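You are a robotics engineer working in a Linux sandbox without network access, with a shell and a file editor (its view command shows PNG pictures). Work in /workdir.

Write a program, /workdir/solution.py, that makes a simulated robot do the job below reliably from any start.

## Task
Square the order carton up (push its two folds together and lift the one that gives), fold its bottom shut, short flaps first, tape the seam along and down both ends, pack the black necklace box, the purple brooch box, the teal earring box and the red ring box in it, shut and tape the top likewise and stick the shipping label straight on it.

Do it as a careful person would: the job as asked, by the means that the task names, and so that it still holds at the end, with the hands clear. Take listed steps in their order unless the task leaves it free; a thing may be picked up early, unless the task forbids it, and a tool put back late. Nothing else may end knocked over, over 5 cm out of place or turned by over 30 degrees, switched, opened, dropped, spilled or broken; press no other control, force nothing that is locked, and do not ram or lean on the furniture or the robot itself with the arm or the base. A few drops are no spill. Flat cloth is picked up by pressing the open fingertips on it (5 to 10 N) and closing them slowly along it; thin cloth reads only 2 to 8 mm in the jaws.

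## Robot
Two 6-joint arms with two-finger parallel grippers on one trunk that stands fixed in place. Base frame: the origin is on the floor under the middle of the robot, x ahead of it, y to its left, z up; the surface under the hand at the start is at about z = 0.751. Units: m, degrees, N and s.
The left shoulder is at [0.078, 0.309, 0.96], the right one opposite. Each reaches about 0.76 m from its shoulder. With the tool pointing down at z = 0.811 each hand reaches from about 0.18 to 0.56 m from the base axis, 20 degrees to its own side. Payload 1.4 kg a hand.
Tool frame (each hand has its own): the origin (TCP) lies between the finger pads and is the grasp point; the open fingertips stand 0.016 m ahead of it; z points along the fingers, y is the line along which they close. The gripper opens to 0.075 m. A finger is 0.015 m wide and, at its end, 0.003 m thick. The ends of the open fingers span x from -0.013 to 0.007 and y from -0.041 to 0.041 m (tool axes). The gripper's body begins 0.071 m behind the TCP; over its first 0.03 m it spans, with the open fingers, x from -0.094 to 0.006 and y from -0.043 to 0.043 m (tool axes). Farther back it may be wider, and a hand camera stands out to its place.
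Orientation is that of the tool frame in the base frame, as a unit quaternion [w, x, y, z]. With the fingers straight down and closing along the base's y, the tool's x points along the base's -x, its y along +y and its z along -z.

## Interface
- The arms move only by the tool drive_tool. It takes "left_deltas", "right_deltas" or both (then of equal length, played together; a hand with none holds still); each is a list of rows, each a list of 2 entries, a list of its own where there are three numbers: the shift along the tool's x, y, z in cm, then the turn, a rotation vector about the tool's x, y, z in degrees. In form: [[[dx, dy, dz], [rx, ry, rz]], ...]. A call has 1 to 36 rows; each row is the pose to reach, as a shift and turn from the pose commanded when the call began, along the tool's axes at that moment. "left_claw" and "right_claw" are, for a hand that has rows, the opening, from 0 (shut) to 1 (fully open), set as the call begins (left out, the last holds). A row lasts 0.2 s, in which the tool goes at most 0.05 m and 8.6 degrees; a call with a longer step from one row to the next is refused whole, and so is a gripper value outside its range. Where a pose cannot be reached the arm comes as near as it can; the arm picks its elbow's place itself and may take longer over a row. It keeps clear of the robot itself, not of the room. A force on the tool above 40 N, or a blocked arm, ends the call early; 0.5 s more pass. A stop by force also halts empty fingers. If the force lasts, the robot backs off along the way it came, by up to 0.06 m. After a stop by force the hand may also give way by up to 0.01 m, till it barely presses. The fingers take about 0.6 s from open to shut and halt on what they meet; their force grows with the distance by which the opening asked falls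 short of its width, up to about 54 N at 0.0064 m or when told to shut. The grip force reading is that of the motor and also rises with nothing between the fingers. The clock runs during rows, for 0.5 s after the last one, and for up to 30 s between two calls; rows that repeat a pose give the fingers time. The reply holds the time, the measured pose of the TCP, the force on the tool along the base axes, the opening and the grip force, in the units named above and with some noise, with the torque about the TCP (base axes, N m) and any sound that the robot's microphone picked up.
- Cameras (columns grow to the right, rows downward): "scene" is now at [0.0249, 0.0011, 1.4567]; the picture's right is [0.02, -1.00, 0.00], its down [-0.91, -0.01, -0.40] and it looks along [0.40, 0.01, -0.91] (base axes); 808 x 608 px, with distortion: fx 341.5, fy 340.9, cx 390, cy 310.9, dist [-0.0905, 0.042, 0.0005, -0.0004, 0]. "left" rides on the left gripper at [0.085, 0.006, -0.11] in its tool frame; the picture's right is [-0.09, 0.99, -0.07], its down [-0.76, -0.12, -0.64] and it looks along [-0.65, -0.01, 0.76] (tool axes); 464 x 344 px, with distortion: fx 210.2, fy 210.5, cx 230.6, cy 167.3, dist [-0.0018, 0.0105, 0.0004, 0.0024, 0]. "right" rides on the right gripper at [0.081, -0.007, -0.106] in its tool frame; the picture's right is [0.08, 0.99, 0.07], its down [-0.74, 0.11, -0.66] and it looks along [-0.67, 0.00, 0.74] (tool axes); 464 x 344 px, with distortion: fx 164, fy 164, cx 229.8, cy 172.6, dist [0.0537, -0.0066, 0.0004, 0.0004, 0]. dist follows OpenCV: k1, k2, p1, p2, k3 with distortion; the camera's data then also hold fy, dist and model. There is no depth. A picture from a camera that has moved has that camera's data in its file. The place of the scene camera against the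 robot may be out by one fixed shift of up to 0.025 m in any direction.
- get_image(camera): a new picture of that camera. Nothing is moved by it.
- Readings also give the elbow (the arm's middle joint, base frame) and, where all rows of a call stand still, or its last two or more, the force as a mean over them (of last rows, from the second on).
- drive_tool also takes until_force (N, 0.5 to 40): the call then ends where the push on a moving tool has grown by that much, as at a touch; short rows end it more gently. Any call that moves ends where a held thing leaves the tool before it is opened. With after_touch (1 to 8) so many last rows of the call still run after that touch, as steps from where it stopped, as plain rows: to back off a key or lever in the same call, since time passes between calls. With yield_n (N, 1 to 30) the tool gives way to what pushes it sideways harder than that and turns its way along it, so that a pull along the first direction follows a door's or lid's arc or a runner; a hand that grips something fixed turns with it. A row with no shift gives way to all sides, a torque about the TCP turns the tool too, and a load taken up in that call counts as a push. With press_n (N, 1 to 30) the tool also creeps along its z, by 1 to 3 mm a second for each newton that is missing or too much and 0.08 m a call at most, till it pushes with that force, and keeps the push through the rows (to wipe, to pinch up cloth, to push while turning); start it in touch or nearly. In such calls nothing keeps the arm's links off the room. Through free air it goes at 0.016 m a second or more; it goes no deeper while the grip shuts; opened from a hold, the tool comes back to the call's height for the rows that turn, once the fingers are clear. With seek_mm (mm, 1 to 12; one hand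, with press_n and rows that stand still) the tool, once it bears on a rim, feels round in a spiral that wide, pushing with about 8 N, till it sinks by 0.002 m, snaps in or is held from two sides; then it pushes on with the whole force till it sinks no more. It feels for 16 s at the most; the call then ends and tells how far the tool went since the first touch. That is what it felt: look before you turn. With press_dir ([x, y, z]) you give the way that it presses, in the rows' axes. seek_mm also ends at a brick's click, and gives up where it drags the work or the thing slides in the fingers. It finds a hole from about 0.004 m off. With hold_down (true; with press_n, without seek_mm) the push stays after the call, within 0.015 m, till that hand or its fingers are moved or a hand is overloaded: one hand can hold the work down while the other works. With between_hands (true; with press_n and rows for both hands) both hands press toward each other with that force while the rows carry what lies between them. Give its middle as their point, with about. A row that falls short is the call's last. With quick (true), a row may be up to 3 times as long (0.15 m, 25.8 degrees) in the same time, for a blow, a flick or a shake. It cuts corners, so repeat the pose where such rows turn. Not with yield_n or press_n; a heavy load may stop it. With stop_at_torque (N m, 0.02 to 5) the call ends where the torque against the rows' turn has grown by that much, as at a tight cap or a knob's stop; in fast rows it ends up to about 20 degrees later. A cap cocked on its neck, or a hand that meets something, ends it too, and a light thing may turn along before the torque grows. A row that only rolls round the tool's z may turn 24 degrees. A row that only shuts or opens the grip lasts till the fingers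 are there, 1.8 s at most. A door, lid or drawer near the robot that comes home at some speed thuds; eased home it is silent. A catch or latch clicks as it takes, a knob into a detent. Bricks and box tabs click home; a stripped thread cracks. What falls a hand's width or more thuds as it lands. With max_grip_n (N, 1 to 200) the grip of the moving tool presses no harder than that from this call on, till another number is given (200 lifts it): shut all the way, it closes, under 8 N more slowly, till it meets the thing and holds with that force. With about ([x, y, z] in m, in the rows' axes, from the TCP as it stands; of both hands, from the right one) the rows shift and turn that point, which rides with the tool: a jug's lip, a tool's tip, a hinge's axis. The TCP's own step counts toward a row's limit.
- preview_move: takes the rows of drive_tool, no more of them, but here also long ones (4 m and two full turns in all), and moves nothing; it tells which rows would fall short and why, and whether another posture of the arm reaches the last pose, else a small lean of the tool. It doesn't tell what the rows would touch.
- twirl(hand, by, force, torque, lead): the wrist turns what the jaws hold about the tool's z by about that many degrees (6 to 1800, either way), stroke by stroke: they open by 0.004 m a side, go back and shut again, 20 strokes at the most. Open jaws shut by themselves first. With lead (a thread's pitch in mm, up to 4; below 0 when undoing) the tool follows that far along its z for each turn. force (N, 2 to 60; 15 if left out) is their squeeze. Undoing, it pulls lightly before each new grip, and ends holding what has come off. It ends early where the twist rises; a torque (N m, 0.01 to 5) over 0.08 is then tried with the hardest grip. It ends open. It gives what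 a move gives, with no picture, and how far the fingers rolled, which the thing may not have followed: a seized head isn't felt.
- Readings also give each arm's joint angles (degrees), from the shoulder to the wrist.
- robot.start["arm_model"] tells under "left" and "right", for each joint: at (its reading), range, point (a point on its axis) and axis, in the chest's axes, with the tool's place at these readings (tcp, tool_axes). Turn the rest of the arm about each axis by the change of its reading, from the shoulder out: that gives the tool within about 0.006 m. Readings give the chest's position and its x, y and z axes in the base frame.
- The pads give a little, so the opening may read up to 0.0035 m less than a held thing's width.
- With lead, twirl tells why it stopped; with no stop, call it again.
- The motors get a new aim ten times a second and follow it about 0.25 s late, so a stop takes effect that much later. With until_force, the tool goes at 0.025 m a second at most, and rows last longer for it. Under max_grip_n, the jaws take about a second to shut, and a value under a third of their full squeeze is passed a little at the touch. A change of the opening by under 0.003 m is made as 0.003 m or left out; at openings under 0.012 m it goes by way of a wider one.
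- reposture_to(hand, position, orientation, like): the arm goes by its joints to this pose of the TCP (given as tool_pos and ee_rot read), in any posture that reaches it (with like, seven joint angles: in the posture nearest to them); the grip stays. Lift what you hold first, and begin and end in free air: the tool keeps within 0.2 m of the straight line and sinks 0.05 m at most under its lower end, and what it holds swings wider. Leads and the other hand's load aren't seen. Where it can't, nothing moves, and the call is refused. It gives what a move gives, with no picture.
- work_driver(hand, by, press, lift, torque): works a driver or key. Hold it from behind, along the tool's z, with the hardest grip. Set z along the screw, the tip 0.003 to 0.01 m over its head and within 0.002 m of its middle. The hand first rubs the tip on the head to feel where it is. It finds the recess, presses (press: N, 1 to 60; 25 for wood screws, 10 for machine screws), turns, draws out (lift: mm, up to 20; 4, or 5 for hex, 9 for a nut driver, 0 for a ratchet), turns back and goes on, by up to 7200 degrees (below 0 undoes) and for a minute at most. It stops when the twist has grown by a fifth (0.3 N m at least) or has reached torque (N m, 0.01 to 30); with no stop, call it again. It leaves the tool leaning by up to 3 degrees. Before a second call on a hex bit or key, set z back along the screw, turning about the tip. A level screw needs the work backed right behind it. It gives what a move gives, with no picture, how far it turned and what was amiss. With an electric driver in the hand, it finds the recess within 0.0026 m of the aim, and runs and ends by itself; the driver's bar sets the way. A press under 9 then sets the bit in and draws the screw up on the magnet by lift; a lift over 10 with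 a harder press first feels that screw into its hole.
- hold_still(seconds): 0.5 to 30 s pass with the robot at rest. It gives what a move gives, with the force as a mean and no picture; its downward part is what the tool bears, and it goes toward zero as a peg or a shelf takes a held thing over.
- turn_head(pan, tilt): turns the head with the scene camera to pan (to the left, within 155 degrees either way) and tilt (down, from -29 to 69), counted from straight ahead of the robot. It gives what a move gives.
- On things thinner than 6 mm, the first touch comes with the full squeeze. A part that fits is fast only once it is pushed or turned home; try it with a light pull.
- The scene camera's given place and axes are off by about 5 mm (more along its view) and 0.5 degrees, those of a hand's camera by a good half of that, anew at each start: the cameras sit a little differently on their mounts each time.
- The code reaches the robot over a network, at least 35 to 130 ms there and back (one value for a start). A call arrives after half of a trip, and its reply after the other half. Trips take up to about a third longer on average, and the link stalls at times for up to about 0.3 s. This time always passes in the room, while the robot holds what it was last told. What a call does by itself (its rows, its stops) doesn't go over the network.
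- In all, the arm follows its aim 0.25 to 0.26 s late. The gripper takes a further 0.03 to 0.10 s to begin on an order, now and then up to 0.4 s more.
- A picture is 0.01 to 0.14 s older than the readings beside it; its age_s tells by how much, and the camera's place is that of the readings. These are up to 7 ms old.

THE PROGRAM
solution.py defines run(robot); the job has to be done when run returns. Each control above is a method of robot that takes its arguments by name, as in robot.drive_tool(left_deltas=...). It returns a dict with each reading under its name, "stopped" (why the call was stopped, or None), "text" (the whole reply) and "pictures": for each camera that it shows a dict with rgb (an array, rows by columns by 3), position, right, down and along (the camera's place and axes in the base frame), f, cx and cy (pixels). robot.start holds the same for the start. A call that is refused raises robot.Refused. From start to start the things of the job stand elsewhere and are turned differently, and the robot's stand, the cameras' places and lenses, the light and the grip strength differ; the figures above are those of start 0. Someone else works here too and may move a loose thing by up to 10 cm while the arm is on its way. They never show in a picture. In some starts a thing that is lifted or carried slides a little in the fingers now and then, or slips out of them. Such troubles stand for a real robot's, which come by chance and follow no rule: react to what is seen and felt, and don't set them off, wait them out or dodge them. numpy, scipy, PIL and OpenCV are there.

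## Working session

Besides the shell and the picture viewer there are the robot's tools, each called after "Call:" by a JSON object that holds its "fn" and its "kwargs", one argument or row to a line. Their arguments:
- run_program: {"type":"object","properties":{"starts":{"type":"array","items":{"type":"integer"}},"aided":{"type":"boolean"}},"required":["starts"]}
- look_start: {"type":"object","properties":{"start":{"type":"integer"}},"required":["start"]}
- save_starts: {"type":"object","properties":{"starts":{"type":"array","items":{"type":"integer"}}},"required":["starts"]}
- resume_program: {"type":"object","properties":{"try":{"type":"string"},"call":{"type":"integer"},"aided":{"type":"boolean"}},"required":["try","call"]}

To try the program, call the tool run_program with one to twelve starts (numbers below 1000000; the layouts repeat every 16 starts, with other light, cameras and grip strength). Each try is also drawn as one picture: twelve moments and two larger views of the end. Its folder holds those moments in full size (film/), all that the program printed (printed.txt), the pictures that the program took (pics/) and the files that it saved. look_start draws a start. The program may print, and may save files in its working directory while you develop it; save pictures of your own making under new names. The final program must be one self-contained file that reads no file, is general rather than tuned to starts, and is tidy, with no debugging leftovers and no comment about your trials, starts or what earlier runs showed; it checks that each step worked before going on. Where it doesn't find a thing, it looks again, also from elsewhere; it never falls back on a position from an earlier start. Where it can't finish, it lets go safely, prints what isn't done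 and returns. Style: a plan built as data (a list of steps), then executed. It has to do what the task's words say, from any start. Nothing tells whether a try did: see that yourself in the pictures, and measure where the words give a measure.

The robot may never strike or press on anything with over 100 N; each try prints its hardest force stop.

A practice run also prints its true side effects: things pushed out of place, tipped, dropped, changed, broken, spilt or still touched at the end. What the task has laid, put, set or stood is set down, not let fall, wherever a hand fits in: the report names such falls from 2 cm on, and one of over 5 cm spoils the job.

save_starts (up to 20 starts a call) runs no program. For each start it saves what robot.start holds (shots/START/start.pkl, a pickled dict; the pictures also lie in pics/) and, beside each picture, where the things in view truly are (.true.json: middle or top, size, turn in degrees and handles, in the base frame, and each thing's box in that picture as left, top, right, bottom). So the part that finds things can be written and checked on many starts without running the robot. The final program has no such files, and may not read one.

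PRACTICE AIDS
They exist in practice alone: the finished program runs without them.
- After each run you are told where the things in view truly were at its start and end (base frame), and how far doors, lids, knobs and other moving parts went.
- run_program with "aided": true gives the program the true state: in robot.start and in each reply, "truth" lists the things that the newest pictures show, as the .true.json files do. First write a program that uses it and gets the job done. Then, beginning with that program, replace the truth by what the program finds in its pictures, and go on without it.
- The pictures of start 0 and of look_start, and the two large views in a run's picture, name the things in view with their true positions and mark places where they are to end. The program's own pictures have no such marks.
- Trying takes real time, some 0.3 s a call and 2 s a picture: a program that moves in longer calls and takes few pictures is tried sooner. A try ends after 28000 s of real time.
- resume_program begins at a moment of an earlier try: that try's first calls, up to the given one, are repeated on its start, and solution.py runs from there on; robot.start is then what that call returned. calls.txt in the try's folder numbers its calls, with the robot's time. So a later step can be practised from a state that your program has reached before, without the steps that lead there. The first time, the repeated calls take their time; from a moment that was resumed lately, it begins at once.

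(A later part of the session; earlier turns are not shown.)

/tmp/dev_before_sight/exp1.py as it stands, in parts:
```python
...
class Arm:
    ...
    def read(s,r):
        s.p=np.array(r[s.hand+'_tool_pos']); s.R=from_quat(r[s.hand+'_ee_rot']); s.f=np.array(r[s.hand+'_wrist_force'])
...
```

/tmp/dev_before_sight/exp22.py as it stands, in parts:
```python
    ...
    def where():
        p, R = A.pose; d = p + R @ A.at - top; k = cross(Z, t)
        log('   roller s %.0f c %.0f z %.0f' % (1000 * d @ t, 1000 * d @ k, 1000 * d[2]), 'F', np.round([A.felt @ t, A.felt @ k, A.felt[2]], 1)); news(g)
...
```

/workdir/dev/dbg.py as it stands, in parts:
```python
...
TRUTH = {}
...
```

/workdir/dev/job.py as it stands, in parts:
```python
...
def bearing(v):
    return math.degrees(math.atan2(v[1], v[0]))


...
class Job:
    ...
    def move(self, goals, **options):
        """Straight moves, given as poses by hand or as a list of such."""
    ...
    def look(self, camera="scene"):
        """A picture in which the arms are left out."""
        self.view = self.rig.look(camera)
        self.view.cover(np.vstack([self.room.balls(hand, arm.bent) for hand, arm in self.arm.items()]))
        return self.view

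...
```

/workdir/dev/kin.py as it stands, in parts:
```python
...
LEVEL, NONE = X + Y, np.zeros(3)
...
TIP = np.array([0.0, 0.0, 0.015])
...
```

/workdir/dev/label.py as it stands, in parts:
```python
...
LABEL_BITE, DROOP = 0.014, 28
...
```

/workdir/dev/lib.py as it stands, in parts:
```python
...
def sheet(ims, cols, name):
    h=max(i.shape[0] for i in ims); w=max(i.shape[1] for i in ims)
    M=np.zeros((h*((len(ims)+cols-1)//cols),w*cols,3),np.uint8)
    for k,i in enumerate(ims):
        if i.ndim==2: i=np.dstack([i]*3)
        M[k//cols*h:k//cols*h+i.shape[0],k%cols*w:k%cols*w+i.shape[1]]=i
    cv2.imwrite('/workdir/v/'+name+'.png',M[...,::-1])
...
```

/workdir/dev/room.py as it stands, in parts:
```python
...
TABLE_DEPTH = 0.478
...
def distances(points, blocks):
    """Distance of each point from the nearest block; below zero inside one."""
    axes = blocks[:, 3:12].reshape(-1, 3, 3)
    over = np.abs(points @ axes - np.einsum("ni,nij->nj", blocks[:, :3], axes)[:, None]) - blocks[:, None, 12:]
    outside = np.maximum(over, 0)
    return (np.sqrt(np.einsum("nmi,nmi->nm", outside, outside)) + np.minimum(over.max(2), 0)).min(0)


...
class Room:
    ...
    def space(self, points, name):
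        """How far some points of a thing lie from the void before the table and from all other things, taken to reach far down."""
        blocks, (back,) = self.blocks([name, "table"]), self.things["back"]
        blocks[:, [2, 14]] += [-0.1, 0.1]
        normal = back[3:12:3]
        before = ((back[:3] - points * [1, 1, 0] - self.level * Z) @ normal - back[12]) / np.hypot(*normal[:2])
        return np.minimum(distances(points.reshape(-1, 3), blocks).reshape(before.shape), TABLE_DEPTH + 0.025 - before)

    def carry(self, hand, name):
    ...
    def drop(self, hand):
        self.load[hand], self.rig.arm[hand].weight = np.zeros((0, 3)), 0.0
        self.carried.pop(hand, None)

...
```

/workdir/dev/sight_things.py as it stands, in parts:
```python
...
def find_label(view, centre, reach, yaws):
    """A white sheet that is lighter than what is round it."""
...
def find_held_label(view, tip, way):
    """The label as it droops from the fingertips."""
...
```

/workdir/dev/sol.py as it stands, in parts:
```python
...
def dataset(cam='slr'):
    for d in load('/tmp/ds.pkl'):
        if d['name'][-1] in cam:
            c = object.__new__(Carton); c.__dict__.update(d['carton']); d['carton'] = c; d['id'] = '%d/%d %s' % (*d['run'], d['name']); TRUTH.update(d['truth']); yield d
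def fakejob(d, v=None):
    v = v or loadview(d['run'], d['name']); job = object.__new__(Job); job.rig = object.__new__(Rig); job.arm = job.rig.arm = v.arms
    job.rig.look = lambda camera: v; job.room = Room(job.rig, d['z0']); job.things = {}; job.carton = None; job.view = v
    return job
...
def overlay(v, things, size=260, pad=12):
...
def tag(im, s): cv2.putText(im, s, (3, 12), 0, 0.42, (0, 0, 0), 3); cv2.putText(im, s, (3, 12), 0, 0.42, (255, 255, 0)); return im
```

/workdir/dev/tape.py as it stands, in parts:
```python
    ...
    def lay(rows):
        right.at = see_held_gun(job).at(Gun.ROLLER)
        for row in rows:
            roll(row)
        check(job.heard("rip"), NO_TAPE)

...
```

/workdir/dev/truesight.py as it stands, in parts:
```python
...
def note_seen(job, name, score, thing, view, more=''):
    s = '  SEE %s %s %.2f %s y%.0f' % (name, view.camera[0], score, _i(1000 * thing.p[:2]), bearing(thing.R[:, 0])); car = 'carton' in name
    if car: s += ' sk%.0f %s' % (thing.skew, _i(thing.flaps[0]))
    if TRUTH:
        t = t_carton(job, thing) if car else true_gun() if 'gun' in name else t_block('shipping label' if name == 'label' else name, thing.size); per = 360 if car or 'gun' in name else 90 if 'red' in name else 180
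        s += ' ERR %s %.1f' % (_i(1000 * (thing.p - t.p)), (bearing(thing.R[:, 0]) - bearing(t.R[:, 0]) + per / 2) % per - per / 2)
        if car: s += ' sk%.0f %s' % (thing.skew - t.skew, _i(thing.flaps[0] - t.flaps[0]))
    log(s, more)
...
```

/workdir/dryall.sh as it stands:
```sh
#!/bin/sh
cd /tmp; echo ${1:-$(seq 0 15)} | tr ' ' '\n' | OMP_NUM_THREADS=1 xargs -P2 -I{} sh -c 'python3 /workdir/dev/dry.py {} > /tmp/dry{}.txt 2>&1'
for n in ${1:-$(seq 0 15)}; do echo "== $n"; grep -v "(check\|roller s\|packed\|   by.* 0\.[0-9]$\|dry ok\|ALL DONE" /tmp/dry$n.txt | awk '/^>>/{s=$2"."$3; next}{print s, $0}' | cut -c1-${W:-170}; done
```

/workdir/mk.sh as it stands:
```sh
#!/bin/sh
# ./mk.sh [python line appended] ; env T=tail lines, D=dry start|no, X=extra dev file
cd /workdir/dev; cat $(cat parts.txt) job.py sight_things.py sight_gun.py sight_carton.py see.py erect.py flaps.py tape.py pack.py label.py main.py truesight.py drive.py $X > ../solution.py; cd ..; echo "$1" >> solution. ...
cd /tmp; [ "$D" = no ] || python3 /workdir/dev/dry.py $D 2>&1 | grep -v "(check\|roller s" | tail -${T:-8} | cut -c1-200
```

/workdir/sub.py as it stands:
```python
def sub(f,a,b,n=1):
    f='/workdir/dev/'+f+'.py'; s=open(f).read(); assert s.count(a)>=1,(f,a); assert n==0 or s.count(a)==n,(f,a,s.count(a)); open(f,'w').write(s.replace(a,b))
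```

```bash
cd /workdir && cat > /tmp/e.py <<'EOF'
from sub import sub
sub('room', '''        """How far some points of a thing lie from the void before the table and from all other things, taken to reach far down."""''', '''        """How far some points of a thing lie from all other things, taken to reach far down, and its lowest from the table's edge."""''')
sub('room', '''        before = ((back[:3] - points * [1, 1, 0] - self.level * Z) @ normal - back[12]) / np.hypot(*normal[:2])
        return np.minimum(distances(points.reshape(-1, 3), blocks).reshape(before.shape), TABLE_DEPTH + 0.025 - before)
''', '''        before = ((back[:3] - points * LEVEL - self.level * Z) @ normal - back[12]) / np.hypot(*normal[:2])
        edge = np.where(points[..., 2] < self.level + 0.015, TABLE_DEPTH + 0.025 - before, 1)
        return np.minimum(distances(points.reshape(-1, 3), blocks).reshape(edge.shape), edge)
''')
EOF
PYTHONPATH=. python3 /tmp/e.py; D=no ./mk.sh; time ./dryall.sh "0 1 3 6 11 12" | grep -v "square \[\|grasp \[\|push \|goal"
```

```text
== 0
1.1   tune opening_plan [0.022 31 10 0.018 65 29 12 -0.07] 22.1 5:l>robot-16
1.1   tune opening_place [0.491 -0.219 -75] 4.4 5:l>robot9
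1.1   tune opening_place [0.493 -0.221 -77 -0.006 21 11 0.028 53 19 9 -0.052] 2.7 
1.1   tune opening_plan [0.004 30 23 0.029 69 28 14 -0.078] 52.7 4:l>robot-1 5:l>robot-29
1.2    WATCH r>gun9@1828
2.3    WATCH rm3@2194
2.5    WATCH r>back-3@2275
5.1    WATCH rm3@2361
7.1    WATCH rm3@2445
8.1   tune fold_short_flaps [41 -0.433 -10 -5 0.348 0.785 0.003] 3.6 3:rsnug1@137
8.6    WATCH r>back6@2275
9.1   tune stick_label [20 49 29] 3.9 0:arms0
== 1
1.1   tune opening_plan [-0.008 22 23 0.054 25 27 17 -0.064] 47.4 4:l>robot3 5:l>robot-23
1.1   tune opening_place [0.474 -0.243 -69] 10.5 5:l>robot0
1.1   tune opening_place [0.482 -0.243 -72 -0 28 6 -0.002 55 20 11 -0.062] 5.5 
1.1   tune opening_plan [-0.015 33 25 0.033 73 25 17 -0.061] 60.7 4:l>robot5 5:l>robot-25
1.1   tune opening_plan [-0.011 36 20 0.023 74 26 17 -0.047] 0.7 
1.2   tune opening_plan [-0.011 36 20 0.023 74 26 17 -0.047] 0.7 
1.3   tune stand_carton_up [65 27 18 -0.056 0.409 -0.162 -57] 2.2 
2.3    WATCH rm4@2202
2.4    WATCH rm4@2241
2.5    WATCH rm4@2273
4.1   tune set_box_down [0.333 -0.054 186] 1.8 4:rm-16 5:rm-16
6.1    WATCH r>label2@2373
8.1   tune fold_short_flaps [41 -1 -6 -4 -1 2 0.002] 3.6 3:rsnug1@137
8.4    WATCH rm4@2202
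8.6    WATCH rm4@2273
9.1   tune stick_label [15 42 26] 3.9 0:arms0
== 3
2.5    WATCH rm3@2272
5.1    WATCH rm3@2445
8.1   tune fold_short_flaps [41 -1 -6 -4 -1 2 0.002] 3.6 3:rsnug1@137
8.4    WATCH rm3@2189
8.6    WATCH rm3@2272
9.1   tune stick_label [11 43 13] 4.1 0:arms-0
== 6
2.3    WATCH rm3@2194
2.5    WATCH rm3@2273
4.1    WATCH rm2@2445
7.1    WATCH rm3@2361
8.1   tune fold_short_flaps [41 -0.285 -10 -5 0.294 0.73 0.003] 3.6 3:rsnug1@137
8.4    WATCH rm3@2194
8.6    WATCH rm3@2273
9.1   tune stick_label [19 37 30] 3.0 0:arms3
== 11
1.1   tune opening_plan [-0.021 39 20 0.06 68 4 3 -0.039] 13.3 0:l>feede-2 1:l>feede-2 2:l>label6
1.1   tune opening_place [0.491 -0.164 -95] 2.9 5:l>robot17
1.1   tune opening_place [0.49 -0.164 -96 -0.007 20 14 0.017 55 22 5 -0.051] 1.7 
1.1   tune opening_plan [-0.017 37 30 0.033 50 14 2 -0.064] 8.5 0:l>label1 1:l>label1 3:l>label7
1.1   tune opening_plan [-0.023 35 16 0.045 46 24 -0.313 -0.1] 4.2 0:l>label4 1:l>label3
2.4   tune tape_seam [40 87 0.03 -20] 3.1 0:lm8
2.4    WATCH arms0@2250
6.1    WATCH rm2@2361
7.1    WATCH rm1@2361
8.1   tune fold_short_flaps [41 0.705 4 -4 -2 1 0.001] 3.7 3:rsnug1@137
9.1   tune stick_label [4 33 22] 3.2 0:arms2
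10.1    WATCH r>gun6@2309
== 12
1.2    WATCH l>purpl9@1832
2.3    WATCH rm3@2194 r>gun8@2194
2.5    WATCH rm3@2273 r>back9@2275
8.1   tune fold_short_flaps [42 -0.885 6 -5 -3 -0.972 -0.003] 3.6 3:rsnug1@137
8.4    WATCH rm3@2194
8.6    WATCH rm-47@2272
9.1   tune stick_label [19 47 16] 4.1 0:arms-0
10.1    WATCH r>gun1@2309
real	2m25.075s
user	4m37.108s
sys	0m1.853s
```

```bash
cd /workdir && cat > /tmp/e.py <<'EOF'
from sub import sub
sub('label', """    room.drop("left")
    job.move({"left": [lay(DROOP""", """    job.move({"left": [lay(DROOP""")
sub('label', """    blocks = room.blocks(["carton"])
""", """    room.drop("left")
    blocks = room.blocks(["carton"])
""")
EOF
PYTHONPATH=. python3 /tmp/e.py; D=no ./mk.sh; cat > /tmp/t.py <<'EOF'
exec(open('/workdir/dev/sol.py').read()); tune=_tune
ims=[]
for d in dataset('s'):
    if d['run'][0]<62 or not any(k in d['step'] for k in ('stick','straighten')): continue
    job=fakejob(d); c=d['carton']; u=c.R[:,0]*np.sign(c.R[0,0]); p,R=job.arm['left'].pose; t=TRUTH['shipping label']; v=job.view
    if np.linalg.norm((p-c.lid)[:2])<0.1:
        t0=time.time(); s,l=find_held_label(v,p+R@TIP,u); print(d['id'],end=''); note_seen(job,'label',s,l,v,'droop %.0f true %.0f  %.1fs'%(math.degrees(math.asin(-l.R[2,0])),t['tilt'],time.time()-t0)); ims.append(tag(overlay(v,[l],260,40),d['id']))
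    elif np.linalg.norm((t['centre']-c.lid)[:2])<0.1:
        v=job.look(); s,l=find_label(v,c.lid,0.05,bearing(u)+np.arange(-30,31,6)); print(d['id'],'lid',end=''); note_seen(job,'label',s,l,v)
    else: print(d['id'],'none %.2f'%find_label(job.look(),c.lid,0.05,bearing(u)+np.arange(-30,31,6))[0])
sheet(ims,5,'m')
EOF
python3 /tmp/t.py
```

```text
65/0 444s none -0.98
65/0 455s  SEE label s 0.86 [433 -236] y-48 ERR [-3 5 8] -0.4 droop 25 true 28  0.1s
66/43 445s none -0.82
66/43 446s none -0.83
66/43 448s none -0.84
66/43 456s  SEE label s 0.79 [443 -268] y-53 ERR [1 3 2] -0.9 droop 24 true 28  0.1s
66/43 458s  SEE label s 0.78 [444 -269] y-54 ERR [1 3 1] -0.7 droop 25 true 28  0.1s
66/43 460s  SEE label s 0.79 [449 -263] y-52 ERR [1 3 1] -0.5 droop 26 true 29  0.1s
66/43 476s lid  SEE label s 2.31 [445 -257] y-52 ERR [-1 1 1] 0.2 
66/43 477s lid  SEE label s 2.32 [445 -257] y-52 ERR [-1 1 1] 0.2 
66/43 478s lid  SEE label s 2.31 [445 -257] y-52 ERR [-1 1 1] 0.2 
66/44 421s none -0.49
66/44 422s none -0.49
66/44 424s none -0.49
66/44 430s  SEE label s 0.81 [433 -236] y-50 ERR [2 1 5] -0.6 droop 24 true 28  0.1s
66/44 446s lid  SEE label s 2.41 [429 -234] y-49 ERR [3 -1 0] -0.1 
66/44 447s lid  SEE label s 2.41 [429 -235] y-49 ERR [3 -1 0] -0.2 
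66/44 448s lid  SEE label s 2.41 [429 -235] y-49 ERR [3 -1 0] -0.2 
67/33 420s none -0.71
67/33 421s none -0.71
67/33 423s none -0.84
67/33 431s  SEE label s 0.82 [433 -233] y-49 ERR [0 3 4] -0.6 droop 25 true 28  0.1s
67/33 433s  SEE label s 0.82 [435 -236] y-50 ERR [1 2 4] 0.3 droop 25 true 28  0.1s
67/33 435s  SEE label s 0.83 [442 -231] y-47 ERR [1 3 4] -0.3 droop 25 true 28  0.1s
67/33 451s lid  SEE label s 2.58 [431 -232] y-49 ERR [0 0 1] 0.1 
67/33 452s lid  SEE label s 2.58 [431 -232] y-49 ERR [0 0 1] 0.1 
67/37 436s none -0.68
67/37 437s none -0.68
67/37 439s none -0.68
67/37 447s  SEE label s 0.79 [433 -231] y-50 ERR [1 4 3] -0.6 droop 25 true 29  0.1s
67/37 463s lid  SEE label s 2.59 [430 -229] y-50 ERR [1 1 1] -0.5 
67/37 464s lid  SEE label s 2.59 [430 -229] y-50 ERR [1 1 1] -0.5 
67/37 468s lid  SEE label s 2.58 [430 -229] y-50 ERR [1 1 1] -0.5 
```

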